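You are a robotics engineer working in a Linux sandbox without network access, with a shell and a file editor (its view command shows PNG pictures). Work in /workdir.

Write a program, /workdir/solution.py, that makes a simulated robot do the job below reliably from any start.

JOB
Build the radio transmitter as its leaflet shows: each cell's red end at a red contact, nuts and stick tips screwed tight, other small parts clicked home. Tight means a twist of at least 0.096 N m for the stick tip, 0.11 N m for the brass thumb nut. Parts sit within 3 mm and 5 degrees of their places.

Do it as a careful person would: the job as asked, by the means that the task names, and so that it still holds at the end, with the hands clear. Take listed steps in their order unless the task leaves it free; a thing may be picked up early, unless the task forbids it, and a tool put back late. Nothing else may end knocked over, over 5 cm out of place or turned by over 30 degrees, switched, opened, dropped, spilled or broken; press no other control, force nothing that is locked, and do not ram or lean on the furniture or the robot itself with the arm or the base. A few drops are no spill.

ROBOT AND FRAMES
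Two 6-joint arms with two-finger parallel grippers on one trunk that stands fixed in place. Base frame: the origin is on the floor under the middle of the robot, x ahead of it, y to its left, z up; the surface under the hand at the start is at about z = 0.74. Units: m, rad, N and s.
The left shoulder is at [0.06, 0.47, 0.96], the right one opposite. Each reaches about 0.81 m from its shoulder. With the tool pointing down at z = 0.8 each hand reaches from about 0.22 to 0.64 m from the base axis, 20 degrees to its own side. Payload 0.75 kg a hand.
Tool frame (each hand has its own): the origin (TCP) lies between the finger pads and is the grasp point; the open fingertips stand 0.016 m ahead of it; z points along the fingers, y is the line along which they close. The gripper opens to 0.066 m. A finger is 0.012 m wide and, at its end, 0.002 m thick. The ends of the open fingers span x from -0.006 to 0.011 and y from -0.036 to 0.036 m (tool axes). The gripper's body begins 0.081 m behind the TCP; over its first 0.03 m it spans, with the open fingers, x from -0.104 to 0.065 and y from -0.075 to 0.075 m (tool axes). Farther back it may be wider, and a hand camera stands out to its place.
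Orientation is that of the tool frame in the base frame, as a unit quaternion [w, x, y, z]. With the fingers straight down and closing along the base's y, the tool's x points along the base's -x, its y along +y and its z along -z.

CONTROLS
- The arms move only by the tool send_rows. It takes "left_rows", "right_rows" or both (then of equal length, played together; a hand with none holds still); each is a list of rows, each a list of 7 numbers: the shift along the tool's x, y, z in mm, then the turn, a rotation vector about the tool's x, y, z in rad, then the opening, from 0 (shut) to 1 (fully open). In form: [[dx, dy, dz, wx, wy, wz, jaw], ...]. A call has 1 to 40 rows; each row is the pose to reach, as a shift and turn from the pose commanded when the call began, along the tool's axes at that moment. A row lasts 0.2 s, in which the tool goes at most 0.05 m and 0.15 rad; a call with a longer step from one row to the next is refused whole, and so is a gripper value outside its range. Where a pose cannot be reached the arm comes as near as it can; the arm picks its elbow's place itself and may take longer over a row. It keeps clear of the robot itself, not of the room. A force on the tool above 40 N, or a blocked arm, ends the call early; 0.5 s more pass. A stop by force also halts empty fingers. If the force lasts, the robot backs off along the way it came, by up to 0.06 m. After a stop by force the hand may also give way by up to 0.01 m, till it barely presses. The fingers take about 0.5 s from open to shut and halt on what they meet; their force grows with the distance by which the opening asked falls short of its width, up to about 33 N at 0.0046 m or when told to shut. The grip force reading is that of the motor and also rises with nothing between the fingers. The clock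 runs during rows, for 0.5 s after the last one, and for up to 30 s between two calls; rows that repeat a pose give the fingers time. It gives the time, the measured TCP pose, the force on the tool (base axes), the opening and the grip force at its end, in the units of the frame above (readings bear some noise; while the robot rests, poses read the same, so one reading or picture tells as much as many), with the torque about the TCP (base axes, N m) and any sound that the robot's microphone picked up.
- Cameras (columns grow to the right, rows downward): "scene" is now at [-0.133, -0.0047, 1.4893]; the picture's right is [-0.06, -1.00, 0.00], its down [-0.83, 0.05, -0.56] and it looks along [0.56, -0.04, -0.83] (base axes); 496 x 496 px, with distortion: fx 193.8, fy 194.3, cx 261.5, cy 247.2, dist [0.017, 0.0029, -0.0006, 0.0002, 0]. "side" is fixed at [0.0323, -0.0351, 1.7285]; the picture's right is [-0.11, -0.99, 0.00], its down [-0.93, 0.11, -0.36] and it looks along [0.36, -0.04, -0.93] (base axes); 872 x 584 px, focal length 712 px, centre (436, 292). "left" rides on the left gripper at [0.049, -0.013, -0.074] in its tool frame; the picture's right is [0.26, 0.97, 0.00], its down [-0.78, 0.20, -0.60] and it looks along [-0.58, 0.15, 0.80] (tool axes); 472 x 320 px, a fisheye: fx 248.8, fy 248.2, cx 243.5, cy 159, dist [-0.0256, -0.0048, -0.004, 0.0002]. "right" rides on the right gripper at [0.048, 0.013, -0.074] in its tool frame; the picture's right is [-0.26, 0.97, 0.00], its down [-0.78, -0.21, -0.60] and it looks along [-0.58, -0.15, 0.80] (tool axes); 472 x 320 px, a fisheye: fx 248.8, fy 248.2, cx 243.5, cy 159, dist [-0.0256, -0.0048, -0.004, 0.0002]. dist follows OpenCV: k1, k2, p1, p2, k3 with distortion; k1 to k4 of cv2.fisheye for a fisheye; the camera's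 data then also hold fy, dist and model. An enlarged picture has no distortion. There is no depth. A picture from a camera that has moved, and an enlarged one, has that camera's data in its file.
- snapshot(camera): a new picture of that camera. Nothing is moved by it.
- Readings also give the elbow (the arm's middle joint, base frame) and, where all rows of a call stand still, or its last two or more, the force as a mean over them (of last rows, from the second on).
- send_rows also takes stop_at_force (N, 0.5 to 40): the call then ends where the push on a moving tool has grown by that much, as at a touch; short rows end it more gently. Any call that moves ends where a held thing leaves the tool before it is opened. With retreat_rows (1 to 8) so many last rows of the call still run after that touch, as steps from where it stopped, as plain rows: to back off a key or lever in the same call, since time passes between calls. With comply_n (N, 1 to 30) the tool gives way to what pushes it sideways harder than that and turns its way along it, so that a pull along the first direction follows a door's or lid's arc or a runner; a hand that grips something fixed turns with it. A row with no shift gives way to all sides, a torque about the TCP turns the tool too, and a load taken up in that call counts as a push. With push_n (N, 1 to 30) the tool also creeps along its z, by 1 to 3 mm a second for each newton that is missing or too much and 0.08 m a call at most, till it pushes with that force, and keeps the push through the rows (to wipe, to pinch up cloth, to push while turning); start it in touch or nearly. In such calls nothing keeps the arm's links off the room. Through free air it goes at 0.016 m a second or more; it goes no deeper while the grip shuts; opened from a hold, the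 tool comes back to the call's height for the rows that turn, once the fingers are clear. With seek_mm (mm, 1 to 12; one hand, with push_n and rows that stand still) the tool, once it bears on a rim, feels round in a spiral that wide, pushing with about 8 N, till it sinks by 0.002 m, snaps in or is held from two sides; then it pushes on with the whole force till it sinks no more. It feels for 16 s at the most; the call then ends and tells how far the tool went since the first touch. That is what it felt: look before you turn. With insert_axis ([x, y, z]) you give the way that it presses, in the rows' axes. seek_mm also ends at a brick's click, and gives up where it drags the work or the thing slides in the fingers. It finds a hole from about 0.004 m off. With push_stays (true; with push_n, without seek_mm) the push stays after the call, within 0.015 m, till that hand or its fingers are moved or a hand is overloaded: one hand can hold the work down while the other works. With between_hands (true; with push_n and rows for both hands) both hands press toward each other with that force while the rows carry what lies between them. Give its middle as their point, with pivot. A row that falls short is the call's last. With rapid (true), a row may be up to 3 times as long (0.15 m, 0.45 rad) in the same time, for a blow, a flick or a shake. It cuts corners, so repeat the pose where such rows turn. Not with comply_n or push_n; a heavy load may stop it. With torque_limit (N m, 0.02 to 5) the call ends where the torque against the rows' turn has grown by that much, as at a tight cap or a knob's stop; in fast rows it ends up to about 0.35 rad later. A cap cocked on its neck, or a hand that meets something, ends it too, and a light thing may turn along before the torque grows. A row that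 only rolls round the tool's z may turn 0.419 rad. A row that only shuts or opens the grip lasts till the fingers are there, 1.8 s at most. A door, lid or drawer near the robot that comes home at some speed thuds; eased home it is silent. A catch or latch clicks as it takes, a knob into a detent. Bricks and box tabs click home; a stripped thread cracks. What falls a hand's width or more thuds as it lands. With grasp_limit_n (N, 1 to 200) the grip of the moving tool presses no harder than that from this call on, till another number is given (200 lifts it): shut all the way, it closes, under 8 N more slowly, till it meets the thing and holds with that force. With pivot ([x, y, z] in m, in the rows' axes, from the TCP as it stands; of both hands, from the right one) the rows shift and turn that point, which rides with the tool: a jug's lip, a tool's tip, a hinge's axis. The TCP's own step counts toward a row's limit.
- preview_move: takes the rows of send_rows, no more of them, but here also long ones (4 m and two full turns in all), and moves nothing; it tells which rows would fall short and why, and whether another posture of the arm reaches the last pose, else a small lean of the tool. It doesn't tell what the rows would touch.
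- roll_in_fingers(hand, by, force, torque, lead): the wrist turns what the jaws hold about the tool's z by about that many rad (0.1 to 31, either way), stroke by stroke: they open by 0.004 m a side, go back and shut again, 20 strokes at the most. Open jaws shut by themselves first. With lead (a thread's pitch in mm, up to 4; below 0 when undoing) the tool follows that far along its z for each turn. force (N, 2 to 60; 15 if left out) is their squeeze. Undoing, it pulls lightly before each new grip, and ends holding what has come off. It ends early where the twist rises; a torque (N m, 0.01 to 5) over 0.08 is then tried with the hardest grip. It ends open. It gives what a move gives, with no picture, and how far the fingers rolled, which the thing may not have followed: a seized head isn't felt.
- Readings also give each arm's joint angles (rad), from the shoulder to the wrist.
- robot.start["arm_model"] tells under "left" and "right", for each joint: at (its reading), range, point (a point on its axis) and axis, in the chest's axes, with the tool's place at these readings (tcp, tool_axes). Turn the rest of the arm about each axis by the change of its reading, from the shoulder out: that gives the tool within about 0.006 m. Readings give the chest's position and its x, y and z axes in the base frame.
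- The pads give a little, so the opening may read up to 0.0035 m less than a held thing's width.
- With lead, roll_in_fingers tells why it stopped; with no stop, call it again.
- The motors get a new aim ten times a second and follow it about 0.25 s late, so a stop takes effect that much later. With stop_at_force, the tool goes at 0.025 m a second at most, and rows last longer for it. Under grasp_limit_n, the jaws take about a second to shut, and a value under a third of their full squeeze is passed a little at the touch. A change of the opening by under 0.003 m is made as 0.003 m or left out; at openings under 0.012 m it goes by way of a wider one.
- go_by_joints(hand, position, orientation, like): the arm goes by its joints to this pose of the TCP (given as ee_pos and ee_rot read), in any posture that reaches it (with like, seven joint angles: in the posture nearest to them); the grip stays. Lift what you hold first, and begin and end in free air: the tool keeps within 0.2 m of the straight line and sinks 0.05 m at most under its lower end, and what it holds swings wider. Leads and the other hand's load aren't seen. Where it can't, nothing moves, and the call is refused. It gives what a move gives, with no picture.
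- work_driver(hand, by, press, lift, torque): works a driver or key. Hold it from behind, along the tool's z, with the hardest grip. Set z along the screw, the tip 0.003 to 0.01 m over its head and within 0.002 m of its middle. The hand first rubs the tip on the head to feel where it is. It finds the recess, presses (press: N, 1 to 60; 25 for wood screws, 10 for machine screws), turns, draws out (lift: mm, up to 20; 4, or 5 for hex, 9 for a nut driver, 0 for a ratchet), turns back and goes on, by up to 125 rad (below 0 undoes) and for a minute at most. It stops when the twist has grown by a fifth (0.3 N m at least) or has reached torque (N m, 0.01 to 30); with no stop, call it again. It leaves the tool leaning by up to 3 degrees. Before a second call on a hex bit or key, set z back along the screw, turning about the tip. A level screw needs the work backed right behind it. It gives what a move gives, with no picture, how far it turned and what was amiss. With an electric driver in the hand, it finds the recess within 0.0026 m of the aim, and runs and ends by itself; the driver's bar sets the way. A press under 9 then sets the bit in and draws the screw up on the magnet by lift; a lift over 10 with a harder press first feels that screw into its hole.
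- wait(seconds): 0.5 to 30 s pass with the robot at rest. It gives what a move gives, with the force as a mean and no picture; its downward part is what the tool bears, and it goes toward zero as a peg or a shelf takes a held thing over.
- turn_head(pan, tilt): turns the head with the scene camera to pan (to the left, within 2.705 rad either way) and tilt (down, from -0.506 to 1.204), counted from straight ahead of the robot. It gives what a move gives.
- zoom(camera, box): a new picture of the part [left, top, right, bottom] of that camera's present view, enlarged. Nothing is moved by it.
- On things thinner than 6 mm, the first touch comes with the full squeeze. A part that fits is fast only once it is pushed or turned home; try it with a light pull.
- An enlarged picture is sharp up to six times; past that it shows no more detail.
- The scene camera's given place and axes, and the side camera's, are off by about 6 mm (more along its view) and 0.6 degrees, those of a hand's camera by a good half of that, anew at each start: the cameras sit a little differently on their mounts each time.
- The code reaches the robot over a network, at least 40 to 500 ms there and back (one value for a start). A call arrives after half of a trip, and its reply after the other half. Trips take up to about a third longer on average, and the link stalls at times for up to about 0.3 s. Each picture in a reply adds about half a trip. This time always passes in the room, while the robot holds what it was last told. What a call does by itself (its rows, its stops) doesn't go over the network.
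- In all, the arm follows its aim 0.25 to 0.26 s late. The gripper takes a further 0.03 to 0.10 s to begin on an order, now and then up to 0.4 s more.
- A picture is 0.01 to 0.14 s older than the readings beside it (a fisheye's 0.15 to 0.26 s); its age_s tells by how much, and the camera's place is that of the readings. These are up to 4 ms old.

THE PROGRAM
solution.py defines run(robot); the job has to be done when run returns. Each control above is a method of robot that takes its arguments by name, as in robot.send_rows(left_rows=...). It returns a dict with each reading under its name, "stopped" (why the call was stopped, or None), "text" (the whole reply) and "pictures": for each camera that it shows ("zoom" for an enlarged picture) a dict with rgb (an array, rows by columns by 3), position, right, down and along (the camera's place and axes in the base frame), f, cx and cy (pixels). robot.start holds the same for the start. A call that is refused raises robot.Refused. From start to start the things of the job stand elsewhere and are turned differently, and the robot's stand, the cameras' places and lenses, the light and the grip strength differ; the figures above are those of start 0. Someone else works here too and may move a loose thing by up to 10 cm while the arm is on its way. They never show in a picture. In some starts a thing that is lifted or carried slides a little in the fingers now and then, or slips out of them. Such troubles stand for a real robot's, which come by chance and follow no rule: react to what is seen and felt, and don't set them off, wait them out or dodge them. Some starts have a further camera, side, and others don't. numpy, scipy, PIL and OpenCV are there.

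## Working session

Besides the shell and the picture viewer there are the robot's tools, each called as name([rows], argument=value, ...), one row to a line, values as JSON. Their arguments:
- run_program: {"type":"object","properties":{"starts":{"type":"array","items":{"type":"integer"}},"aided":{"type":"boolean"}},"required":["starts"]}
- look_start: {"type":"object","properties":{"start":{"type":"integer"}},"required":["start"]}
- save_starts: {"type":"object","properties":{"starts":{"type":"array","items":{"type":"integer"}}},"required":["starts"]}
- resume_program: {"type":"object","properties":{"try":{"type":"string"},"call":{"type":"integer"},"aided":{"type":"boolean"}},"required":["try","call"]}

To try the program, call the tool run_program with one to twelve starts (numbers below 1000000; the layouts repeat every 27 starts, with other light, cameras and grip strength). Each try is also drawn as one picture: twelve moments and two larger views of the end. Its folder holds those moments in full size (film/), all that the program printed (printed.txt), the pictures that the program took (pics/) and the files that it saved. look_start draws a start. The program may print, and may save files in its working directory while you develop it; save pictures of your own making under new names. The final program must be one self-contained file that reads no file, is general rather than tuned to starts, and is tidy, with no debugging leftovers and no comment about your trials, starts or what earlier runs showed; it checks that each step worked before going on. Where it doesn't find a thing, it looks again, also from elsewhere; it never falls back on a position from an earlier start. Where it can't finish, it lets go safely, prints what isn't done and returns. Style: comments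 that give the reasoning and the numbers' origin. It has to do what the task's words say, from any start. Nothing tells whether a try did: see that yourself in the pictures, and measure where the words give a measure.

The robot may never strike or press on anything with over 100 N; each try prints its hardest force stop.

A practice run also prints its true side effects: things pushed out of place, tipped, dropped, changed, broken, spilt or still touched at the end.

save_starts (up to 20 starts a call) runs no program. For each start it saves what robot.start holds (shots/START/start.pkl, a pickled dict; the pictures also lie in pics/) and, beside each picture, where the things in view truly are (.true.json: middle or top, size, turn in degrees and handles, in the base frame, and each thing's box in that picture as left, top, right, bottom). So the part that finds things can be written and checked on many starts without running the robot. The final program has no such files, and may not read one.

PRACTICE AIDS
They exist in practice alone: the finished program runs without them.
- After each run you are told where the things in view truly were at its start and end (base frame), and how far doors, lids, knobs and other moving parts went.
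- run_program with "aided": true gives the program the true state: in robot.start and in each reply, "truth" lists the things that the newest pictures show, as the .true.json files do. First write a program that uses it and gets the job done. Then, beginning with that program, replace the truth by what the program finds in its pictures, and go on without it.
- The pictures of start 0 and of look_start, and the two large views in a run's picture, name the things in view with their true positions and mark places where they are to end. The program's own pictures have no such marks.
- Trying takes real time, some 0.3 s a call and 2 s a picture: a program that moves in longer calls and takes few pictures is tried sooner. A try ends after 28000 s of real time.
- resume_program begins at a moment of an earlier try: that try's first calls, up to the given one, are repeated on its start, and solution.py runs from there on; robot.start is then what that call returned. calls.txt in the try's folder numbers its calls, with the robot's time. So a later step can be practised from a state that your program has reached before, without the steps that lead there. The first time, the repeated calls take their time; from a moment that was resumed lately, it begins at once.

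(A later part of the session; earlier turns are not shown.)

```bash
cd /workdir && cat src/25_finding.py src/30_kinematics.py
```

```text
# ----------------------------------------------------------------------------------------------
# Finding a part by its colours, in any attitude, before its edges give the exact pose.
# ----------------------------------------------------------------------------------------------

# Each colour is a ray in the plane of log(R / G) and log(B / G): its bearing and half width in
# degrees, and the distance from grey at which it begins. The grey-blue board lies at (-0.11, 0.09).
HUES = dict(purple=(72, 22, 0.24), red=(0, 16, 0.4), orange=(-44, 21, 0.33), gold=(-79, 14, 0.2),
            lime=(-112, 17, 0.13), green=(-158, 14, 0.5), teal=(176, 11, 0.28), blue=(130, 22, 0.33))


def colour_maps(view, backdrop):
    """How well each pixel fits each paint, from 0 to 1."""
    log = np.log(view.smooth + 12)
    a, b, light = log[..., 0] - log[..., 1], log[..., 2] - log[..., 1], view.smooth.mean(2)
    # Exposure and colour cast vary, so both are judged against the board where enough of it shows.
    board = (backdrop.paint == PAINT['board']) & (np.hypot(a + 0.11, b - 0.09) < 0.2)
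    if board.sum() > 2000:
        a, b, light = a - np.median(a[board]) - 0.11, b - np.median(b[board]) + 0.09, light / np.percentile(light[board], 60)
    else:
        light = light / 115
    bearing, strength = np.arctan2(b, a) / DEG, np.hypot(a, b)
    maps = {name: ramp(np.abs((bearing - middle + 180) % 360 - 180), half + 3, half - 3) * ramp(strength, 0.8 * least, 1.2 * least)
            for name, (middle, half, least) in HUES.items()}
    plain = 1 - np.max(list(maps.values()), axis=0)
    maps.update(black=plain * ramp(light, 0.8, 0.6), white=plain * (0.4 + 0.6 * ramp(light, 1.05, 1.35)),
                hole=ramp(light, 0.7, 0.4), metal=0.6 * plain)
    return maps


@functools.cache
class Looks:
    """A part from 160 sides: for each, points spread evenly over its outline's area, and their paints."""

    def __init__(self, kind, points=110):
        mesh, self.middle, self.radius = kind.mesh, kind.middle, kind.radius
        z, a = np.linspace(-0.994, 0.994, 160), np.arange(160) * np.pi * (3 - np.sqrt(5))
        self.sides = np.c_[np.sqrt(1 - z ** 2) * np.cos(a), np.sqrt(1 - z ** 2) * np.sin(a), z]
        self.corners = kind.corners[np.unique((kind.corners @ self.sides.T).argmax(0))] - self.middle
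        self.points, self.paints, self.areas, rng = [], [], [], np.random.default_rng(0)
        view = View(np.zeros((64, 64, 3)), 31 * 1000 / self.radius, 31.5, 31.5, None)
        for side in self.sides:
            view.T = pose(self.middle + 1000 * side, swing(EZ, -side))
            drawing = Drawing(view, [(mesh, np.eye(4))])
            rows, columns = np.nonzero(drawing.owner >= 0)
            self.areas.append(len(rows) * (self.radius / 31) ** 2)
            some = ((np.arange(points) + rng.random(points)) * len(rows) / points).astype(int)
            rows, columns = rows[some], columns[some]
            rays = np.c_[(np.c_[columns, rows] - view.centre) / view.f, np.ones(points)]
            self.points.append(apply(view.T, rays / drawing.nearness[rows, columns][:, None]) - self.middle)
            self.paints.append(drawing.paint[rows, columns])
        self.points, self.areas = np.array(self.points, np.float32), np.array(self.areas)
        self.used, paints = np.unique(self.paints, return_inverse=True)
        self.paints = paints.reshape(len(self.sides), points)


class Evidence:
    """What one view says for and against a part at a given pose near a point."""

    def __init__(self, view, maps, backdrop, looks, near):
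        self.view, self.looks = view, looks
        depth = apply(inv(view.T), near)[2]
        self.scale = view.f / depth
        half = int(self.scale * (2 * looks.radius + 15))
        middle = np.clip(np.round(view.project(near)).astype(int), 0, np.array(view.size) - 1)
        self.corner = np.maximum(middle - half, 0)
        box = np.s_[self.corner[1]:middle[1] + half + 1, self.corner[0]:middle[0] + half + 1]
        hidden = backdrop.nearness[box] > 1 / max(depth - looks.radius, 10)
        self.gains = []
        for paint in looks.used:
            name = list(PAINTS)[paint]
            gain = 2 * maps[name][box] - 1 if name in maps else np.zeros(hidden.shape, np.float32)
            # The colour of a known thing is no sign of the part, nor is the lack of it behind one.
            known = cv2.dilate((backdrop.paint[box] == paint).astype(np.uint8), np.ones((5, 5))) > 0
            self.gains.append(np.where(hidden, 0, np.where(known, np.minimum(gain, 0), gain)).astype(np.float32))
        self.blur(0.3)

    def blur(self, mm):
        self.blurred = np.pad([cv2.GaussianBlur(g, (0, 0), mm * self.scale) for g in self.gains], ((0, 0), (1, 1), (1, 1)))

    def weigh(self, middles, turns):
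        """For many poses: the mean gain over the outline, and its area."""
        view, looks = self.view, self.looks
        side = (np.einsum('nij,ni->nj', turns, view.T[:3, 3] - middles) @ looks.sides.T).argmax(1)
        to_camera = (view.T[:3, :3].T @ turns).astype(np.float32)
        c = looks.points[side] @ to_camera.transpose(0, 2, 1) + apply(inv(view.T), middles)[:, None].astype(np.float32)
        pixels = (view.f * c[..., :2] / c[..., 2:] + (view.centre - self.corner + 1.5)).astype(np.int32)
        rows, columns = (np.clip(pixels[..., 1 - k], 0, self.blurred.shape[1 + k] - 1) for k in (0, 1))
        return self.blurred[looks.paints[side], rows, columns].mean(1), looks.areas[side]


def unsteadiness(kind, turns):
    """The angle between each attitude and the nearest in which the part stands or lies still on the level."""
    up = turns[..., 2, :]
    tilts = np.array([0] + [max(rest) for rest in kind.rests]) * DEG
    angle = np.abs(np.arccos(up[..., 2:].clip(-1, 1)) - tilts).min(-1)
    return np.maximum(angle, np.arccos(np.abs(up).max(-1).clip(0, 1))) if kind.symmetry else angle


def colour_merit(kind, evidence, ground, middles, turns, lenience=0.0):
    """The share of a typical outline that is rightly coloured, less the share that is wrongly so."""
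    looks = Looks(kind)
    merit = np.mean([(gain + lenience) * area for gain, area in (e.weigh(middles, turns) for e in evidence)], axis=0)
    # A loose part neither sinks into the ground nor floats over it, and it seldom leans.
    corners = looks.corners @ turns.transpose(0, 2, 1) + middles[:, None]
    sunk = (ground.under(corners, -3) - corners[..., 2]).max(1)
    afloat = (corners[..., 2] - ground.under(corners, 3)).min(1)
    return (merit / looks.areas.mean() - 0.004 * np.maximum(sunk - 1, 0) ** 2 - 0.002 * np.maximum(afloat - 1, 0) ** 2
            - 0.12 * ramp(unsteadiness(kind, turns), 0, 20 * DEG))


def colour_poses(kind, evidence, ground, near, guess=None, most=3):
    """The distinct poses that best explain the colours round a point, best first.

    With several views the point is about the part's middle; with one it is any spot of its colour.
    With a guess, the part leans up to about 25 degrees from that pose, on the same footing.
    """
    looks, rng, doubt = Looks(kind), np.random.default_rng(0), min(4 + 0.2 * kind.radius, 10)
    rests = Rotation.from_euler('xy', [UPRIGHT] + kind.rests, degrees=True).as_matrix()
    turns = np.concatenate([Rotation.random(1000, random_state=0).as_matrix(),
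                            about_z(rng.uniform(0, 2 * np.pi, 3000)) @ rests[rng.integers(len(rests), size=3000)]])
    middles = near + rng.normal(size=(len(turns), 3)) * (0.3 if len(evidence) == 1 else 0.7) * doubt
    if guess is not None:
        turns = Rotation.from_rotvec(rng.normal(size=(1500, 3)) * 12 * DEG).as_matrix() @ guess[:3, :3]
        middles = guess[:3, 3] + turns @ kind.middle + rng.normal(size=(len(turns), 3)) * (1.5, 1.5, 0)
    elif len(evidence) == 1:
        coloured = looks.points[looks.used[looks.paints] == PAINT[kind.colour]]
        middles -= np.einsum('nij,nj->ni', turns, rng.choice(coloured, len(turns)))
        # One view tells no distance; the part lies where the line of sight sets it on the ground.
        sight = unit(near - evidence[0].view.T[:3, 3])
        middles += np.outer(ground.under(near, -8) - (turns[:, 2] @ looks.corners.T).min(1) - middles[:, 2], sight / sight[2])
    keep = 60
    for step in (1.0, 0.8, 0.6, 0.45, 0.35, 0.25, 0.18, 0.12, 0.08):
        for e in evidence:
            e.blur(max(0.4 * step * doubt, 0.3))
        # Blur dilutes a colour, which must not favour the poses with the smallest outline.
        merit = colour_merit(kind, evidence, ground, middles, turns, max(0.6 * step - 0.1, 0))
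        # Each line of descent goes on by itself, so that different attitudes stay in the race.
        best = np.argsort(-merit)[:keep] if step == 1 else merit.reshape(-1, 20).argmax(1) + 20 * np.arange(len(merit) // 20)
        best = best[np.argsort(-merit[best])[:keep]]
        found, keep = (middles[best], turns[best]), max(int(0.8 * keep), 16)
        jolt = rng.normal(size=(len(best), 20, 6)) * step * rng.uniform(0.2, 1, (len(best), 20, 1))
        jolt[:, 0], jolt[:, :10, 2:5] = 0, 0            # half of the trials only slide and spin on the level
        middles = (found[0][:, None] + doubt * jolt[..., :3]).reshape(-1, 3)
        turns = (Rotation.from_rotvec(min(0.35, 1.2 * doubt / kind.radius) * jolt[..., 3:].reshape(-1, 3)).as_matrix()
                 @ np.repeat(found[1], 20, 0))
    poses = []
    for middle, turn in zip(*found):
        T = pose(middle - turn @ kind.middle, turn)
        if all(mismatch(T, other, kind.symmetry)[1] > 25 * DEG for other in poses):
            poses.append(T)
    return poses[:most]


def colour_spots(view, maps, backdrop, ground, kind):
    """Points on the table near which the kind's colour shows and no known thing accounts for it, likeliest first."""
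    known = np.isin(backdrop.paint, [PAINT[name] for name in PAINTS if name not in ('table', 'board', 'wood', 'mat')
                                     and (name == kind.colour or kind.colour == 'black')])
    scale = view.f / np.linalg.norm(view.T[:3, 3] - view.on_level(view.centre, 0))
    shown = maps[kind.colour] * (cv2.dilate(known.astype(np.uint8), np.ones((int(4 * scale) | 1,) * 2)) == 0)
    size = scale * min(0.25 * np.sqrt(Looks(kind).areas.mean()), 9)
    # A spot stands out from what is round it, unlike a shirt of the same colour.
    response = cv2.GaussianBlur(shown, (0, 0), size) - cv2.blur(shown, (int(12 * size),) * 2)
    rows, columns = np.nonzero((response > 0.08) & (response == cv2.dilate(response, np.ones((int(4 * size) | 1,) * 2))))
    spots = []
    for k in np.argsort(-response[rows, columns]):
        # The line of sight ends where it comes within half a part's height of the ground.
        line = np.array([view.on_level((columns[k], rows[k]), z) for z in range(70, -10, -2)])
        spot = line[np.argmax(line[:, 2] - ground.under(line, -8) <= min(kind.middle[2], 25))]
        if -255 < spot[0] < 175 and abs(spot[1]) < 335:
            spots.append(spot)
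    return spots


def nearest_twin(T, like, symmetry):
    """Of the poses that look the same as T (symmetry: how many per turn about z, 0 if round), the one nearest to like."""
    R = T[:3, :3].T @ like[:3, :3]
    spin = np.arctan2(R[1, 0] - R[0, 1], R[0, 0] + R[1, 1])
    if symmetry:
        spin = np.round(spin * symmetry / (2 * np.pi)) * 2 * np.pi / symmetry
    return T @ pose(R=about_z(spin))


def mismatch(T, U, symmetry):
    """The distance and the angle between two poses of a part."""
    g = gap(nearest_twin(T, U, symmetry), U)
    return np.linalg.norm(g[:3]), np.linalg.norm(g[3:])


@dataclass
class Shot:
    """A view with its colour maps and a drawing of the known things in it."""
    view: View
    backdrop: Drawing

    def __post_init__(self):
        self.maps = colour_maps(self.view, self.backdrop)

    def evidence(self, kind, near):
        return Evidence(self.view, self.maps, self.backdrop, Looks(kind), near)


def fit_in(shots, mesh, T, cov, play=0.0, seek=True):
    return align([shot.view for shot in shots], mesh, T, cov, [shot.backdrop for shot in shots], play, seek)


def merit_of(kind, shots, ground, T):
    middle = apply(T, kind.middle)
    return colour_merit(kind, [shot.evidence(kind, middle) for shot in shots], ground, middle[None], T[None, :3, :3])[0]


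def ribbing(view, T, z):
    """How much the brightness ripples round the near side of a stick tip, z mm from its holed end."""
    x, y, _ = apply(inv(T), view.T[:3, 3])
    a = np.arctan2(y, x) + np.linspace(-0.8, 0.8, 33)
    bands = np.array([ring(6.4 * np.c_[np.cos(a), np.sin(a)], z + dz) for dz in (-1, 0, 1)])
    return np.abs(np.diff(tone(sample(view.smooth, view.project(apply(T, bands)))).mean((0, 2)), 2)).mean()


def at_rest(kind, ground, T, eye):
    """The nearest pose in which the part stands or lies flat on the ground, moved along a line of sight."""
    R, middle = T[:3, :3], apply(T, kind.middle)
    up = min(np.vstack([np.eye(3), -np.eye(3)] if kind.symmetry else [EZ, -EZ, unit(R[2] * (1, 1, 0))]), key=lambda u: -u @ R[2])
    R = swing(R @ up, EZ) @ R
    sight = unit(middle - eye)
    middle = middle + sight / sight[2] * (ground.under(middle, -3) - ((kind.corners - kind.middle) @ R[2]).min() - middle[2])
    return pose(middle - R @ kind.middle, R)


def sharpened(kind, shots, ground, T):
    """A rough pose fitted to the edges: its score (about 1.5 for a good fit) and the pose."""
    size = 1.5 + 0.04 * kind.radius
    trials, found = [(T, spread(size, np.degrees(1.3 * size / kind.radius)), 0)], []
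    if len(shots) == 1:
        # In one view a tilt is hard to tell from a shift, and most parts do lie flat.
        trials.append((at_rest(kind, ground, T, shots[0].view.T[:3, 3]),
                       spread([size, size, 0.5], [0.3, 0.3, np.degrees(1.5 * size / kind.radius)]), 0.05))
    for start, cov, bonus in trials:
        fit = fit_in(shots, kind.mesh, start, cov, 0.8 * (len(shots) > 1))
        if kind is TIP and len(shots) > 1:
            # Its two ends have the same outline, but only the upper one is ribbed.
            upper, lower = (sum(ribbing(shot.view, fit.T, z) for shot in shots) for z in (15, 5))
            bonus += 0.3 * (upper - lower) / (upper + lower + 1e-6)
        found.append((merit_of(kind, shots, ground, fit.T) + fit.match + bonus, fit.T))
    return max(found, key=lambda f: f[0])


def pose_from(kind, shots, ground, guess):
    """For a part that several views show within about a centimetre of a guess: the best pose,
    its score, and its lead over the best in another attitude."""
    near = apply(guess, kind.middle)
    poses = [guess]
    if kind is not COVER:
        poses += colour_poses(kind, [shot.evidence(kind, near) for shot in shots], ground, near)
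    found = [sharpened(kind, shots, ground, T) for T in poses]
    if kind in (NUT, KNOB, TIP):
        end_for_end = max(found, key=lambda f: f[0])[1] @ about(kind.middle, about_y(np.pi))
        found.append(sharpened(kind, shots, ground, end_for_end))
    score, T = max(found, key=lambda f: f[0])
    return T, score, score - max([other for other, U in found if mismatch(T, U, kind.symmetry)[1] > 25 * DEG], default=0)
# ----------------------------------------------------------------------------------------------
# The arm's geometry (robot.start["arm_model"], turned back to all joints at zero), in the frame
# of its shoulder: a turret, two pitch joints, then roll, pitch and roll about one wrist point.
# ----------------------------------------------------------------------------------------------

SHOULDERS = {'left': np.array([60.0, 470, 960]), 'right': np.array([60.0, -470, 960])}
JOINT_SIGNS = {'left': np.array([-1, 1, 1, -1, 1, -1]), 'right': np.ones(6)}
UPPER_ARM, FOREARM, HAND = np.array([59.6, 0, 300]), 300.0, 199.8
UPPER_LENGTH, UPPER_LEAN = np.linalg.norm(UPPER_ARM), np.arctan2(UPPER_ARM[0], UPPER_ARM[2])
JOINT_LOW = np.array([-3.054, -1.815, 0.035, -3.054, -1.833, -3.054])
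JOINT_HIGH = np.array([3.054, 1.222, 3.107, 3.054, 2.199, 3.054])


def linkage(q):
    """The tool's pose, and a point on each joint's axis and its direction."""
    turret = about_z(q[0])
    upper = turret @ about_y(q[1])
    fore = upper @ about_y(q[2])
    rolled = fore @ about_z(q[3])
    tool = rolled @ about_y(q[4]) @ about_z(q[5])
    elbow = upper @ UPPER_ARM
    wrist = elbow + FOREARM * fore[:, 2]
    points = np.array([np.zeros(3), np.zeros(3), elbow, wrist, wrist, wrist])
    axes = np.array([EZ, turret[:, 1], turret[:, 1], fore[:, 2], rolled[:, 1], tool[:, 2]])
    return pose(wrist + HAND * tool[:, 2], tool), points, axes


def forward(q):
    """The tool's pose for one set of joint angles or many."""
    turret, shoulder, elbow, roll, pitch, spin = np.moveaxis(q, -1, 0)
    fore = about_z(turret) @ about_y(shoulder + elbow)
    tool = fore @ about_z(roll) @ about_y(pitch) @ about_z(spin)
    return pose(about_z(turret) @ about_y(shoulder) @ UPPER_ARM + FOREARM * fore[..., 2] + HAND * tool[..., 2], tool)


def clear_of_trunk(q):
    """Whether the robot lets its hand be there: balls on the hand against the trunk's upper front edge.

    The edge and the balls' sizes are fitted to what preview_move refuses, and hold 8 mm to spare.
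    """
    balls = np.array([[0, 36, 0, 16], [0, -36, 0, 16], [0, 55, -50, 16], [0, -55, -50, 16], [0, 60, -96, 25], [0, -60, -96, 25],
                      [49, 0, -74, 11], [49, 0, -110, 13], [-80, 0, -100, 9], [-50, 0, -140, 53], [0, 0, -200, 45]])
    T = forward(q)
    beyond = (T[..., [0, 2], :3] @ balls[:, :3].T + T[..., [0, 2], 3:] - [[120], [-112]]).clip(0)
    return (np.linalg.norm(beyond, axis=-2) > balls[:, 3]).all(-1)


def jacobian(q):
    """The nudge of the tool per radian of each joint (columns)."""
    T, points, axes = linkage(q)
    return np.vstack([np.cross(axes, T[:3, 3] - points).T, axes.T])


def wrist_of(T):
    return T[..., :3, 3] - HAND * T[..., :3, 2]


def inverse(T):
    """Joint angles (elbow up, wrist bent down) for one tool pose or many; the arm is straight if it is too far."""
    x, y, z = np.moveaxis(wrist_of(T), -1, 0)
    bend = np.arccos(np.clip((x * x + y * y + z * z - UPPER_LENGTH ** 2 - FOREARM ** 2)
                             / (2 * UPPER_LENGTH * FOREARM), -1, 1))
    turret = np.arctan2(y, x)
    shoulder = (np.arctan2(np.hypot(x, y), z) - UPPER_LEAN
                - np.arctan2(FOREARM * np.sin(bend), UPPER_LENGTH + FOREARM * np.cos(bend)))
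    elbow = bend + UPPER_LEAN
    R = about_y(-shoulder - elbow) @ about_z(-turret) @ T[..., :3, :3]
    return np.stack([turret, shoulder, elbow, np.arctan2(R[..., 1, 2], R[..., 0, 2]),
                     np.arccos(np.clip(R[..., 2, 2], -1, 1)), np.arctan2(R[..., 2, 1], -R[..., 2, 0])], -1)
```

```bash
cd /workdir && cat src/40_hand.py
```

```text
# ----------------------------------------------------------------------------------------------
# One arm with its gripper and camera. All poses here are true poses in the bench frame.
# ----------------------------------------------------------------------------------------------

# The hand cameras' nominal places in the tool frame, from the robot's description.
MOUNTS = {side: pose([48.64, s * 12.88, -74.1],
                     np.c_[[-s * 0.2561, 0.9666, 0], [-0.7756, -s * 0.2056, -0.5967], [-0.5769, -s * 0.1527, 0.8024]])
          for side, s in (('left', -1), ('right', 1))}
JAW_OPEN = 66.0
PAD = np.array([3.5, 0, 9])                         # middle of the fingers' ends, in the tool frame
STIFFNESS = np.array([65, 270, 230, 45, 130, 9.0])    # N m / rad, measured with the hand held fast


class Trouble(Exception):
    """Something did not go as it should; the step is begun again with a fresh look."""


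def orthonormal(R):
    u, _, v = np.linalg.svd(R)
    return u @ v


def camera_pose(picture):
    return pose(1000 * np.array(picture['position']),
                orthonormal(np.c_[picture['right'], picture['down'], picture['along']]))


def view_of(picture, T):
    # The pictures count pixels from the corner of the first one, numpy from its middle.
    return View(picture['rgb'], picture['f'], picture['cx'] - 0.5, picture['cy'] - 0.5, T)


def weight_torques(q):
    """Rough torque (N m) of the arm's own weight on each joint; only its trend with posture matters."""
    T, points, axes = linkage(q)
    masses = ((1.2, points[2] / 2, 1), (1.0, (points[2] + points[4]) / 2, 2), (0.5, points[4], 3),
              (0.9, T[:3, 3] - 110 * T[:3, 2], 5))
    moments = np.array([sum(m * (c - points[j]) for m, c, last in masses if last >= j) for j in range(6)])
    return -9.81e-3 * (moments[:, 1] * axes[:, 0] - moments[:, 0] * axes[:, 1])


def sag_and_friction(q):
    """How far weight pulls each joint past its aim, and how far friction can hold it back (rad).

    The shares are fitted to free moves; the shoulder's friction grows with its load.
    """
    give = weight_torques(q) / STIFFNESS
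    return (give * [0, 0.48, 0.27, 0.4, 0.7, 0],
            np.array([0.0028, 0.001 + 0.3 * abs(give[1]), 0.007, 0.0025, 0.0035, 0.0025]))


def lag(q, way):
    """Where the joints rest, counted from their aim, after moving in these directions."""
    sag, friction = sag_and_friction(q)
    return sag - way * friction


class Calibration:
    """Where an arm and its camera truly are for given joint readings, learnt from its own pictures.

    The unknowns x: an offset for each joint (0-5), how far shoulder, elbow and wrist bend under the
    arm's weight (6-8), a nudge of the shoulder (9-14) and one of the camera on its mount (15-20).
    """

    def __init__(self, side, shoulder):
        self.shoulder, self.nominal_mount = shoulder, MOUNTS[side]
        self.doubt = np.r_[np.array([2, 1.5, 1.5, 3, 3, 3]) * DEG, np.array([0.1, 0.2, 0.3]) * DEG,
                           [12, 12, 4], np.array([0.1, 0.1, 0.7]) * DEG, [4, 4, 4], np.full(3, 0.4 * DEG)]
        self.x, self.cov = np.zeros(21), np.diag(self.doubt ** 2)
        self.sightings = []

    @property
    def base(self):
        return nudged(self.shoulder, self.x[9:15])

    @property
    def mount(self):
        return nudged(self.nominal_mount, self.x[15:21])

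    def bends(self, q):
        """The joints' true angles minus their readings, per unit of x[:9]."""
        return np.c_[np.eye(6), np.diag(weight_torques(q))[:, [1, 2, 4]]]

    def tool(self, q):
        return self.base @ forward(q + self.bends(q) @ self.x[:9])

    def joints(self, T):
        """The readings at which the tool is truly at T."""
        q = inverse(inv(self.base) @ T)
        return q - self.bends(q) @ self.x[:9]

    def camera(self, q, bends):
        """The camera's pose and its nudge per unit of each unknown."""
        base = self.base
        T, points, axes = linkage(q + bends @ self.x[:9])
        T, points, axes = base @ T, apply(base, points), axes @ base[:3, :3].T
        eye = T @ self.mount
        rate = np.zeros((6, 21))
        rate[:, :9] = np.vstack([np.cross(axes, eye[:3, 3] - points).T, axes.T]) @ bends
        rate[:, 9:15] = np.eye(6)
        rate[:3, 12:15] = -skew(eye[:3, 3] - base[:3, 3])
        rate[:, 15:] = np.kron(np.eye(2), T[:3, :3])
        return eye, rate

    def camera_doubt(self, q):
        rate = self.camera(q, self.bends(q))[1]
        return rate @ self.cov @ rate.T + spread(0.6, 0.15)

    def learn(self, q, eye, cov):
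        """Take in a measured camera pose."""
        # The readings themselves scatter by about 0.35 mm and 0.06 degrees.
        self.sightings.append((q, self.bends(q), eye, np.linalg.inv(cov + spread(0.35, 0.06))))
        for _ in range(4):
            information = np.diag(self.doubt ** -2.0)
            pull = -information @ self.x
            for joints, bends, seen, weight in self.sightings:
                expected, rate = self.camera(joints, bends)
                miss = gap(expected, seen)
                weight = weight / (1 + miss @ weight @ miss / 30)
                information += rate.T @ weight @ rate
                pull += rate.T @ weight @ miss
            self.cov = np.linalg.inv(information)
            self.x = self.x + self.cov @ pull


class Hand:
    def __init__(self, robot, side):
        self.robot, self.side = robot, side
        self.lens = robot.start['pictures'][side]
        self.model = Calibration(side, pose(SHOULDERS[side]))
        self.clicked = False                # whether a click was heard since this was last cleared
        self.read(robot.start)
        self.aim = self.q.copy()            # the joint angles last commanded, as far as known
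        self.astray = True                  # whether the aim is only guessed, as after a stop
        self.opening = self.width
        self.way = np.zeros(6)              # each joint's last direction, 0 where it is not known

    # ---- readings ----

    def read(self, reply):
        side = self.side
        coarse = np.delete(reply[side + '_joint angles'], 2) * JOINT_SIGNS[side]
        w, x, y, z = reply[side + '_ee_rot']
        told = pose(1000 * np.array(reply[side + '_ee_pos']) - SHOULDERS[side],
                    Rotation.from_quat([x, y, z, w]).as_matrix())
        # Joint and tool readings are rounded differently; together they are finer than either.
        weight = np.r_[np.full(3, 1 / 0.2), np.full(3, 1 / 0.0008)]
        self.q = coarse + np.linalg.lstsq(np.vstack([jacobian(coarse) * weight[:, None], np.eye(6) / 0.0006]),
                                          np.r_[gap(forward(coarse), told) * weight, np.zeros(6)], rcond=None)[0]
        self.width = 1000 * reply[side + '_gripper_width']
        self.force = np.array(reply.get(side + '_mean force', reply[side + '_contact_force']))
        self.torque = np.array(reply[side + '_ft_torque'])
        self.clicked = self.clicked or any(sound in reply['text'] for sound in ('snap', 'click'))
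        self.reply = reply
        trace.heard(reply)

    def call(self, name, **arguments):
        try:
            reply = getattr(self.robot, name)(**arguments)
        except self.robot.Refused as refusal:
            raise Trouble(f'the {self.side} arm refused: {refusal}') from None
        self.read(reply)
        return reply

    @property
    def T(self):
        return self.model.tool(self.q)

    # ---- moving ----

    def play(self, aims, openings=None, **options):
        """Send one row for each of these joint aims."""
        openings = [self.opening] * len(aims) if openings is None else openings
        reply = None
        while aims:
            rows, origin = [], inv(forward(self.aim))
            for q, opening in zip(aims[:40], openings):
                M = origin @ forward(q)
                turn = rotvec(M[:3, :3])
                if rows and np.linalg.norm(turn) > 2.0:
                    break
                rows.append([float(v) for v in (*M[:3, 3], *turn, np.clip(opening / JAW_OPEN, 0, 1))])
            reply = self.call('send_rows', **{self.side + '_rows': rows}, **options)
            self.aim, self.opening = aims[len(rows) - 1], openings[len(rows) - 1]
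            aims, openings = aims[len(rows):], openings[len(rows):]
            if reply['stopped'] or 'out of reach' in reply['text']:
                self.aim, self.astray = self.q - lag(self.q, 0), True
                raise Trouble(f'the {self.side} arm was stopped: {reply["stopped"] or "out of reach"}')
        return reply

    def line(self, T, pace=1.0):
        """Joint angles along the straight line from here to T, 40 mm and 0.12 rad apart at full pace."""
        start = self.T
        g = gap(start, T)
        n = int(max(np.linalg.norm(g[:3]) / 40, np.linalg.norm(g[3:]) / 0.12) / pace) + 1
        return [self.model.joints(nudged(start, g * k / n)) for k in range(1, n + 1)]

    def follow(self, path, load=None, hold=1, **options):
        """Lead the joints along a path, aiming past each point by what sag and friction will take.

        load is a force (N, bench axes) that the fingertips are to exert on top of that.
        """
        aims, before, last, way = [], self.q, self.q, self.way
        for q in path:
            way, last = np.clip((q - last) / 0.002, -1, 1), q
            aims.append(q - lag(q, way) + (0 if load is None else self.strain(q, load)))
        rows = []
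        for aim in aims:
            rows += self.steps_to(aim, rows[-1] if rows else None)
        reply = self.play(rows + rows[-1:] * hold, **options)
        self.way = np.sign(way) * (np.abs(self.q - before) > 0.01)
        return reply

    def move(self, T, pace=1.0, **options):
        return self.follow(self.line(T, pace), **options)

    def inch(self, T, point, sink=0.0, **options):
        """One fine step that brings a point of the tool over where it lies at pose T, and sink mm lower.

        Turret and wrist take the sideways error. The shoulder's friction is worth a centimetre, so it
        is never asked to turn back, and the elbow hardly moves the tool outwards when the arm is long.
        """
        here = self.T
        miss = np.r_[0.8 * (apply(T, point) - apply(here, point))[:2], -sink, 0, 0, 0]
        rate = jacobian(self.q)
        rate[:3] -= skew(here[:3, :3] @ point) @ rate[3:]
        weight = np.r_[4, 4, 2, np.full(3, 1 / 0.03)]
        rate, ease = rate * weight[:, None], np.array([0.05, 0.05 if sink else 0.001, 0.004, 0.004, 0.02, 0.004])
        step = np.linalg.solve(rate.T @ rate + np.diag(ease ** -2), rate.T @ (miss * weight))
        aim = self.aim + step
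        # The turret stays put till its aim is about 0.003 rad ahead, on either side.
        if abs(step[0]) < 0.0006:
            aim[0] = self.aim[0]
        elif np.sign(step[0]) * (self.aim[0] - self.q[0]) < 0.002:
            aim[0] = self.q[0] + step[0] + 0.002 * np.sign(step[0])
        return self.play(self.steps_to(aim, pace=0.25) + [aim], **options)

    def settle(self, T, point, height, tolerance):
        """Come down till a point of the tool is height mm over its place at T, and within tolerance sideways."""
        self.move(shifted(T, (height + 7) * EZ), 0.3)
        for step in range(16):
            miss = apply(self.T, point) - apply(T, point) - height * EZ
            # Every step lets the arm creep down a little, so there is no use in going on for long.
            if miss[2] < 1 and (np.hypot(*miss[:2]) < tolerance or step > 8 or miss[2] < -1) or self.bears:
                break
            self.inch(T, point, min(miss[2] - 0.5, 2.5) if miss[2] >= 1 else 0)
        trace('settled', step, miss, self.force[2])
        return miss

    @property
    def bears(self):
        """Whether the tool rests on something; friction alone shows as up to 2.5 N on the way down."""
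        return self.force[2] > 4

    def strain(self, q, force):
        """How far the aim must lie beyond the joints for the pads to exert a force."""
        arm = forward(q)[:3, :3] @ PAD
        return jacobian(q).T @ np.r_[force, np.cross(arm, force)] / 1000 / STIFFNESS

    def relax(self):
        """Aim at where the joints are, so that the hand neither presses nor springs when it lets go."""
        aim = self.q - lag(self.q, 0)
        self.way = np.zeros(6)
        return self.play(self.steps_to(aim, pace=0.3) + [aim])

    def steps_to(self, aim, start=None, pace=1.0):
        """Joint aims along the straight line to aim, each within a row's limits (50 mm, 0.15 rad)."""
        start = self.aim if start is None else start
        n = 1
        while True:
            aims = [start + (aim - start) * k / n for k in range(n + 1)]
            poses = [forward(q) for q in aims]
            gaps = np.array([gap(a, b) for a, b in zip(poses, poses[1:])])
            need = max(np.linalg.norm(gaps[:, :3], axis=1).max() / 40, np.linalg.norm(gaps[:, 3:], axis=1).max() / 0.13,
                       np.abs(aim - start).max() / n / 0.15) / pace
            if need <= 1:
                return aims[1:]
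            n = max(n + 1, int(n * need))

    def jump(self, q):
        """Go to a posture by the joints; this also makes the commanded pose known again."""
        goal = forward(q)
        x, y, z, w = Rotation.from_matrix(goal[:3, :3]).as_quat()
        self.call('go_by_joints', hand=self.side, position=[float(v) for v in (goal[:3, 3] + SHOULDERS[self.side]) / 1000],
                  orientation=[float(v) for v in (w, x, y, z)],
                  like=[float(v) for v in np.insert(q * JOINT_SIGNS[self.side], 2, 0)])
        self.aim, self.way, self.astray = q, np.zeros(6), False

    def rest(self, rows=1):
        return self.play([self.aim] * rows)

    def set_jaws(self, opening, rows=2, **options):
        return self.play([self.aim] * rows, [opening] * rows, **options)

    # ---- looking ----

    def look(self, point, span):
        """An enlarged picture about span mm wide around a point; the camera is placed as the model has it."""
        lens = self.lens
        ray = apply(inv(self.T @ self.model.mount), point)
        off_axis = np.arctan2(np.hypot(*ray[:2]), ray[2])
        radius = off_axis * (1 + sum(k * off_axis ** (2 * i + 2) for i, k in enumerate(lens['dist'])))
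        middle = np.array([lens['cx'], lens['cy']]) + lens['f'] * radius * unit(ray[:2])
        size = np.array(lens['rgb'].shape[1::-1])
        half = np.clip(lens['f'] * np.arctan(span / 2 / np.linalg.norm(ray)), size[0] / 12, size[1] / 2)
        middle = np.clip(middle, half, size - half)
        picture = self.robot.zoom(camera=self.side,
                                  box=[float(v) for v in (*(middle - half), *(middle + half))])['pictures']['zoom']
        # The joints creep a little after a move, which the picture's own reading tells.
        told = shifted(camera_pose(picture), -SHOULDERS[self.side]) @ inv(MOUNTS[self.side])
        weight = np.r_[np.full(3, 1 / 0.3), np.full(3, 1 / 0.0008)]
        self.q = self.q + np.linalg.lstsq(np.vstack([jacobian(self.q) * weight[:, None], np.eye(6) / 0.001]),
                                          np.r_[gap(forward(self.q), told) * weight, np.zeros(6)], rcond=None)[0]
        # More than about 5 px to the mm shows only the knurls and bevels that the shapes leave out.
        return view_of(picture, self.T @ self.model.mount).shrunk(min(5 * np.linalg.norm(ray) / picture['f'], 1))


def place_camera(view, mesh, cov, backdrop=None, seek=True):
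    """Correct the view's camera pose (with covariance cov) by fixed things; gives the fit and the new covariance."""
    # Moving the camera one way is moving the things the other way, about the bench's origin.
    carry = np.eye(6)
    carry[:3, 3:] = skew(view.T[:3, 3])
    fit = align([view], mesh, np.eye(4), carry @ cov @ carry.T, [backdrop], seek=seek)
    back = np.linalg.inv(carry)
    return Fit(inv(fit.T) @ view.T, back @ fit.cov @ back.T, fit.match, fit.count)
```

```bash
cd /workdir && cat src/50_planning.py
```

```text
# ----------------------------------------------------------------------------------------------
# Planning: every way to hold a part has a price at every place, infinite where the hand can't be.
# A price of 1 is about the risk of setting a part down and taking it up once more.
# ----------------------------------------------------------------------------------------------

MAX_REACH = 590.0       # of the wrist from the shoulder; the arm is straight, and wild, at 606
NOTCH = 7.5 * DEG       # a stroke of screwing is planned and sent in steps of this size


def skin(pieces, spacing, low=-np.inf, high=np.inf):
    """Points about spacing apart on the sides of some pieces, between two heights."""
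    points = []
    for piece in pieces:
        for share in np.linspace(0, 1, int(np.ptp([piece.low[0, 2], piece.high[0, 2]]) / spacing) + 2):
            section = piece.low + share * (piece.high - piece.low)
            for a, b in zip(section, np.roll(section, -1, 0)):
                points.append(np.linspace(a, b, int(np.linalg.norm(b - a) / spacing) + 1, endpoint=False))
    points = np.vstack(points)
    return points[(points[:, 2] >= low) & (points[:, 2] <= high)]


# The gripper's rail, motor housing, camera and wrist in the tool frame, as seen and as described.
BODY = skin([block(0, 0, 50, 150, -111, -81, 'black'), block(-64, 0, 80, 70, -140, -81, 'black'),
             block(45, 0, 40, 56, -111, -62, 'black'), block(0, 0, 90, 90, -245, -140, 'black')], 17)


@functools.cache
def hand_shape(opening):
    """Points on the hand in three groups, each with its margins: (sideways, above, price if it is less)."""
    fingers = finger_pieces(opening)
    return ((BODY, ((8, 4, np.inf), (16, 9, 0.3))),
            (skin(fingers, 8, high=-8), ((2, 2, np.inf), (4, 3, 0.4), (8, 5, 0.2))),
            (skin(fingers, 3, low=-8), ((1, 0.4, np.inf), (2, 1.5, 0.4), (4, 2.5, 0.25), (8, 0.4, 0.1))))


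class Terrain:
    """The height of some things [(mesh, pose)] over every square mm of the table."""

    SKY = View(np.zeros((1120, 680, 3), np.uint8), 1e5, 340, 560, pose(1e5 * EZ, np.diag([1.0, -1, -1])))

    def __init__(self, things):
        nearness = Drawing(self.SKY, things).nearness.astype(float)
        self.widened = {0: np.where(nearness > 0, 1e5 - 1 / np.maximum(nearness, 1e-9), TABLE).astype(np.float32)}

    @staticmethod
    def cells(points):
        return (np.clip((560.5 - points[..., 1]).astype(np.int32), 0, 1119),
                np.clip((340.5 + points[..., 0]).astype(np.int32), 0, 679))

    def under(self, points, margin=0):
        """The greatest height within margin mm of each point; the least for a margin below 0."""
        if margin not in self.widened:
            disc = cv2.getStructuringElement(cv2.MORPH_ELLIPSE, (2 * abs(margin) + 1,) * 2)
            self.widened[margin] = (cv2.dilate if margin > 0 else cv2.erode)(self.widened[0], disc)
        return self.widened[margin][self.cells(points)]

    def crowding(self, tools, shape):
        """The price of each tool pose for how near it brings a shape (as of hand_shape) to anything."""
        price = np.zeros(len(tools))
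        for points, margins in shape:
            alive = np.flatnonzero(np.isfinite(price))
            for some in np.array_split(alive, len(alive) // 1000 + 1):
                T = tools[some].astype(np.float32)
                world = points.astype(np.float32) @ T[:, :3, :3].transpose(0, 2, 1) + T[:, None, :3, 3]
                for sideways, above, fine in margins:
                    price[some] += np.where((world[..., 2] - self.under(world, sideways)).min(1) < above, fine, 0)
        return price


def terrain_of(things):
    return remembered_terrain(tuple((mesh, T.tobytes()) for mesh, T in things))


@functools.lru_cache(6)
def remembered_terrain(things):
    return Terrain([(mesh, np.frombuffer(T).reshape(4, 4)) for mesh, T in things])


def awkwardness(hand, tools):
    """The price of each tool pose for the arm: stretched, folded, or with the wrist near a limit or straight."""
    own = inv(hand.model.base) @ tools
    q, wrist = inverse(own) - hand.model.x[:6], wrist_of(own)
    reach = np.linalg.norm(wrist, axis=-1)
    able = ((reach < MAX_REACH) & (np.hypot(wrist[..., 0], wrist[..., 1]) > 210) & (np.abs(q[..., 3]) < 2)
            & (q[..., 4] > 0.3) & (q[..., 4] < 2.1) & (np.abs(q[..., 5]) < 2.85) & clear_of_trunk(q))
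    return np.where(able, ramp(reach, 550, MAX_REACH) ** 2 + 0.6 * ramp(q[..., 4], 0.65, 0.3)
                    + 0.3 * ramp(np.abs(q[..., 5]), 2.4, 2.85), np.inf)


def twins(kind, round_count):
    """The turns about its own z that leave a part looking the same."""
    count = kind.symmetry or round_count
    return pose(R=about_z(np.arange(count) * 2 * np.pi / count))


@dataclass
class Grips:
    """Poses G of the tool in a part's frame, each with the width between the pads and a price."""
    G: np.ndarray
    width: np.ndarray
    price: np.ndarray


@functools.cache
def grips_of(kind):
    """Each pinch from every side, both ways round, deep or with the very tips, if the hand clears the part itself."""
    found = []
    slants = np.arange(-60, 61, 5) if kind.symmetry == 1 else np.arange(0, 181, 7.5)
    for (point, axis, width, price), slant, way, (depth, shallow) in itertools.product(
            kind.pinches, slants * DEG, (1, -1), ((11, 0), (13.3, 0.25))):
        along = rot(slant * axis) @ -EZ
        R = np.c_[np.cross(way * axis, along), way * axis, along]
        G = pose(point - R @ (PAD[0], 0, depth), R)
        points = apply(G, np.vstack([points for points, _ in hand_shape(width + 3)]))
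        if not kind.mesh.contains(points).any():
            found.append((G, width, price + shallow))
    return Grips(*map(np.array, zip(*found)))


def holding_prices(hands, terrain, poses, grips):
    """The price for each hand of each grip on the part at each of the poses: an array hands x poses x grips.

    The hand comes straight down with the jaws 2.5 mm wider on each side, so the pads must be about upright.
    """
    upright = -poses[:, 2, :3] @ grips.G[:, :3, 2].T
    askew = np.abs(poses[:, 2, :3] @ grips.G[:, :3, 1].T)
    rows, columns = np.nonzero((upright > np.cos(56 * DEG)) & (askew < np.sin(50 * DEG)))
    tools = poses[rows] @ grips.G[columns]
    arm = np.array([awkwardness(hand, tools) if hand else np.zeros(len(tools)) for hand in hands])
    price = grips.price[columns] + 4 * askew[rows, columns] ** 2 + (np.arccos(upright[rows, columns].clip(0, 1)) / (55 * DEG)) ** 3
    for width in np.unique(grips.width):
        some = np.flatnonzero(np.isfinite(arm).any(0) & (grips.width[columns] == width))
        price[some] += terrain.crowding(tools[some], hand_shape(round(width + 5)))
    prices = np.full((len(hands), *upright.shape), np.inf, np.float32)
    prices[:, rows, columns] = arm + price
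    return prices


def taking_prices(hands, terrain, kind, T):
    """The twins of a part's pose, and the holding prices for them."""
    if not kind.symmetry:
        T = nearest_twin(T, pose(R=swing(EZ, T[:3, 2]) @ about_z(np.arctan2(T[1, 2], T[0, 2]))), 0)
    poses = T @ twins(kind, 36)
    return poses, holding_prices(hands, terrain, poses, grips_of(kind))


def free_spots(terrain, kind):
    """Places spread over the bare board that have room for the part, and a price for the lack of more."""
    spots = np.array([(x, y, 0.0) for x in range(-180, 80, 5) for y in range(-270, 280, 5)])
    room = cv2.distanceTransform((terrain.widened[0] < 0.5).astype(np.uint8), cv2.DIST_L2, 5)[terrain.cells(spots)]
    inset = np.minimum(spots[:, 0] - BOARD_X[0], BOARD_Y[1] - np.abs(spots[:, 1]))
    room = np.minimum(room - 0.9 * kind.radius, 2 * (inset - min(0.6 * kind.radius + 10, 60)))
    # Near the front and the middle both hands reach, from all sides.
    price = 0.6 * ramp(room, 40, 0) + 0.001 * np.hypot(spots[:, 0] + 150, spots[:, 1] - 20)
    chosen = []
    for k in np.argsort(price):
        if room[k] > 0 and len(chosen) < 12 and all(np.hypot(*(spots[k] - spots[j])[:2]) > 55 for j in chosen):
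            chosen.append(k)
    return spots[chosen], price[chosen]


class Plan:
    """The cheapest way for a part to a seat, from any grip: at once, or by way of rests on the board."""

    def __init__(self, hands, terrain, kind, seat):
        self.hands, self.terrain, self.kind, self.grips = hands, terrain, kind, grips_of(kind)
        self.poses = seat @ twins(kind, 36)
        self.seats, self.rested = len(self.poses), False
        # Seating is the delicate step, so what is awkward there counts double.
        self.weight, self.remaining = np.full(self.seats, 2.0), np.zeros(self.seats)
        self.onward = 2 * holding_prices(hands, terrain, self.poses, self.grips).min(1)
        self.least = self.onward.min()

    def add_rests(self, aside=False):
        """Take in the ways to set the part down on the board, and find what remains to be paid from each."""
        kind, self.rested = self.kind, True
        spots, tightness = free_spots(self.terrain, kind)
        # A part that is let go a little aslant falls upright, which saves the wrist that much of a turn.
        aslant = [(0, kind.rights), (0, -kind.rights)] if kind.rights else []
        if kind.symmetry == 2:
            aslant += [(b, a) for a, b in aslant]
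        turns = Rotation.from_euler('xy', kind.rests + aslant, degrees=True).as_matrix()
        rests = pose([-turn @ kind.middle * (1, 1, 0) - EZ * (kind.corners @ turn[2]).min() for turn in turns], turns)
        yaws = pose(R=about_z(np.arange(0, 360, 30) * DEG))
        poses = pose(spots)[:, None, None, None] @ yaws[:, None] @ rests[:, None, None] @ twins(kind, 2)
        shape, poses = poses.shape[:4], poses.reshape(-1, 4, 4)
        prices = holding_prices(self.hands, self.terrain, poses, self.grips)
        for _ in range(3):
            onward = (prices + self.onward[:, None]).min((0, 2)).reshape(shape).min(3)
            # A part turns a little as it is let go, so a rest is the better for good neighbours.
            onward = np.mean([np.clip(np.roll(onward, k, 2), onward, onward + 2) for k in (-1, 0, 0, 1)], axis=0)
            if not kind.symmetry:
                standing = np.abs(turns[:, 2, 2]) > 0.999
                onward[:, standing] = onward[:, standing].min(2, keepdims=True)
            onward[:, len(kind.rests):] = onward[:, :1] + 0.15
            remaining = np.repeat(1 + onward + tightness[:, None, None], shape[3])
            by_rest = (prices + remaining[:, None]).min(1, initial=np.inf)
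            self.onward = np.minimum(self.onward, by_rest)
        if aside:
            self.onward = by_rest
        self.poses, self.remaining = np.vstack([self.poses, poses]), np.r_[self.remaining, remaining]
        self.weight = np.r_[self.weight, np.ones(len(poses))]

    def bar_seat(self):
        """Leave only the ways that end in a rest: the part is to be moved aside, not fitted."""
        self.add_rests(aside=True)
        self.remaining[:self.seats], self.least = np.inf, np.inf

    def best_grip(self, T, terrain, rng):
        """For the part at T: the price of the whole way, the hand, the twin of T that is meant, the grip and its width."""
        poses, taking = taking_prices(self.hands, terrain, self.kind, T)
        # A little chance among grips that are about as good keeps a failure from repeating itself.
        taking += 0.25 * rng.random((len(self.hands), 1, len(self.grips.G)))
        if not self.rested and (taking + self.onward[:, None]).min() > taking.min() + self.least + 1.2:
            self.add_rests()
        total = taking + self.onward[:, None]
        side, twin, grip = np.unravel_index(total.argmin(), total.shape)
        return total.min(), self.hands[side], poses[twin], self.grips.G[grip], self.grips.width[grip]

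    def best_release(self, hold, meant):
        """For the part as it is held: the price of the rest of the way, its next pose, and whether that is the seat."""
        # The margins are there to take up a grip that is a little off the one that was meant.
        off = np.linalg.norm(apply(inv(hold.G), self.kind.corners) - apply(inv(meant), self.kind.corners), axis=1).max()
        held = Grips(np.array([hold.G, meant]), np.full(2, hold.width), np.array([0, 0.1 * off ** 2 / (1 + self.kind.radius / 30)]))
        total = self.weight * holding_prices([hold.hand], self.terrain, self.poses, held)[0].min(1) + self.remaining
        if not self.rested and total.min() > self.least + 3:
            self.add_rests()
            return self.best_release(hold, meant)
        return total.min(), self.poses[total.argmin()], total.argmin() < self.seats


def widest_stroke(hand, terrain, kind, T, G, width):
    """The longest run of twins of a round part's pose, clockwise from above, through which a grip can turn it."""
    poses = T @ twins(kind, 48)[::-1]
    price = awkwardness(hand, poses @ G) + terrain.crowding(poses @ G, hand_shape(round(width + 9)))
    fine = np.tile(price < min(price.min() + 0.7, 10), 2)
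    lengths = [np.argmin(np.r_[fine[k:k + 44], False]) for k in range(48)]
    run = (np.argmax(lengths) + np.arange(max(lengths))) % 48
    return poses[run], price[run].mean() if len(run) else np.inf


def best_case_place(hands):
    """Where the case lets the hands reach all its seats best; it may move by 5 cm and 30 degrees, less a margin."""
    places = [np.eye(4)] + [pose(about_z(a * DEG) @ (40 * EX), about_z(b * DEG))
                            for a in range(135, 226, 15) for b in (0, -10, 10, -20, 20)]
    prices = np.array([0] + [5 + 3 * abs(T[1, 0]) for T in places[1:]])
    things = [(BOARD, np.eye(4)), (CASE, np.eye(4))]
    for kind in LEAFLET:
        for seat in kind.seats:
            poses, grips = seat @ twins(kind, 24), grips_of(kind)
            price = holding_prices([None], Terrain(things), poses, grips)[0]
            rows, columns = np.nonzero(price < 2.5)
            tools = np.array(places)[:, None] @ poses[rows] @ grips.G[columns]
            seating = 2 * np.min([awkwardness(hand, tools) + price[rows, columns] for hand in hands], axis=(0, 2))
            prices = prices + np.minimum(seating, 15) ** 2 / 2
            things.append((kind.mesh, seat))
    trace('case prices', np.sort(prices)[:3], prices[0])
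    return places[prices.argmin()]
```

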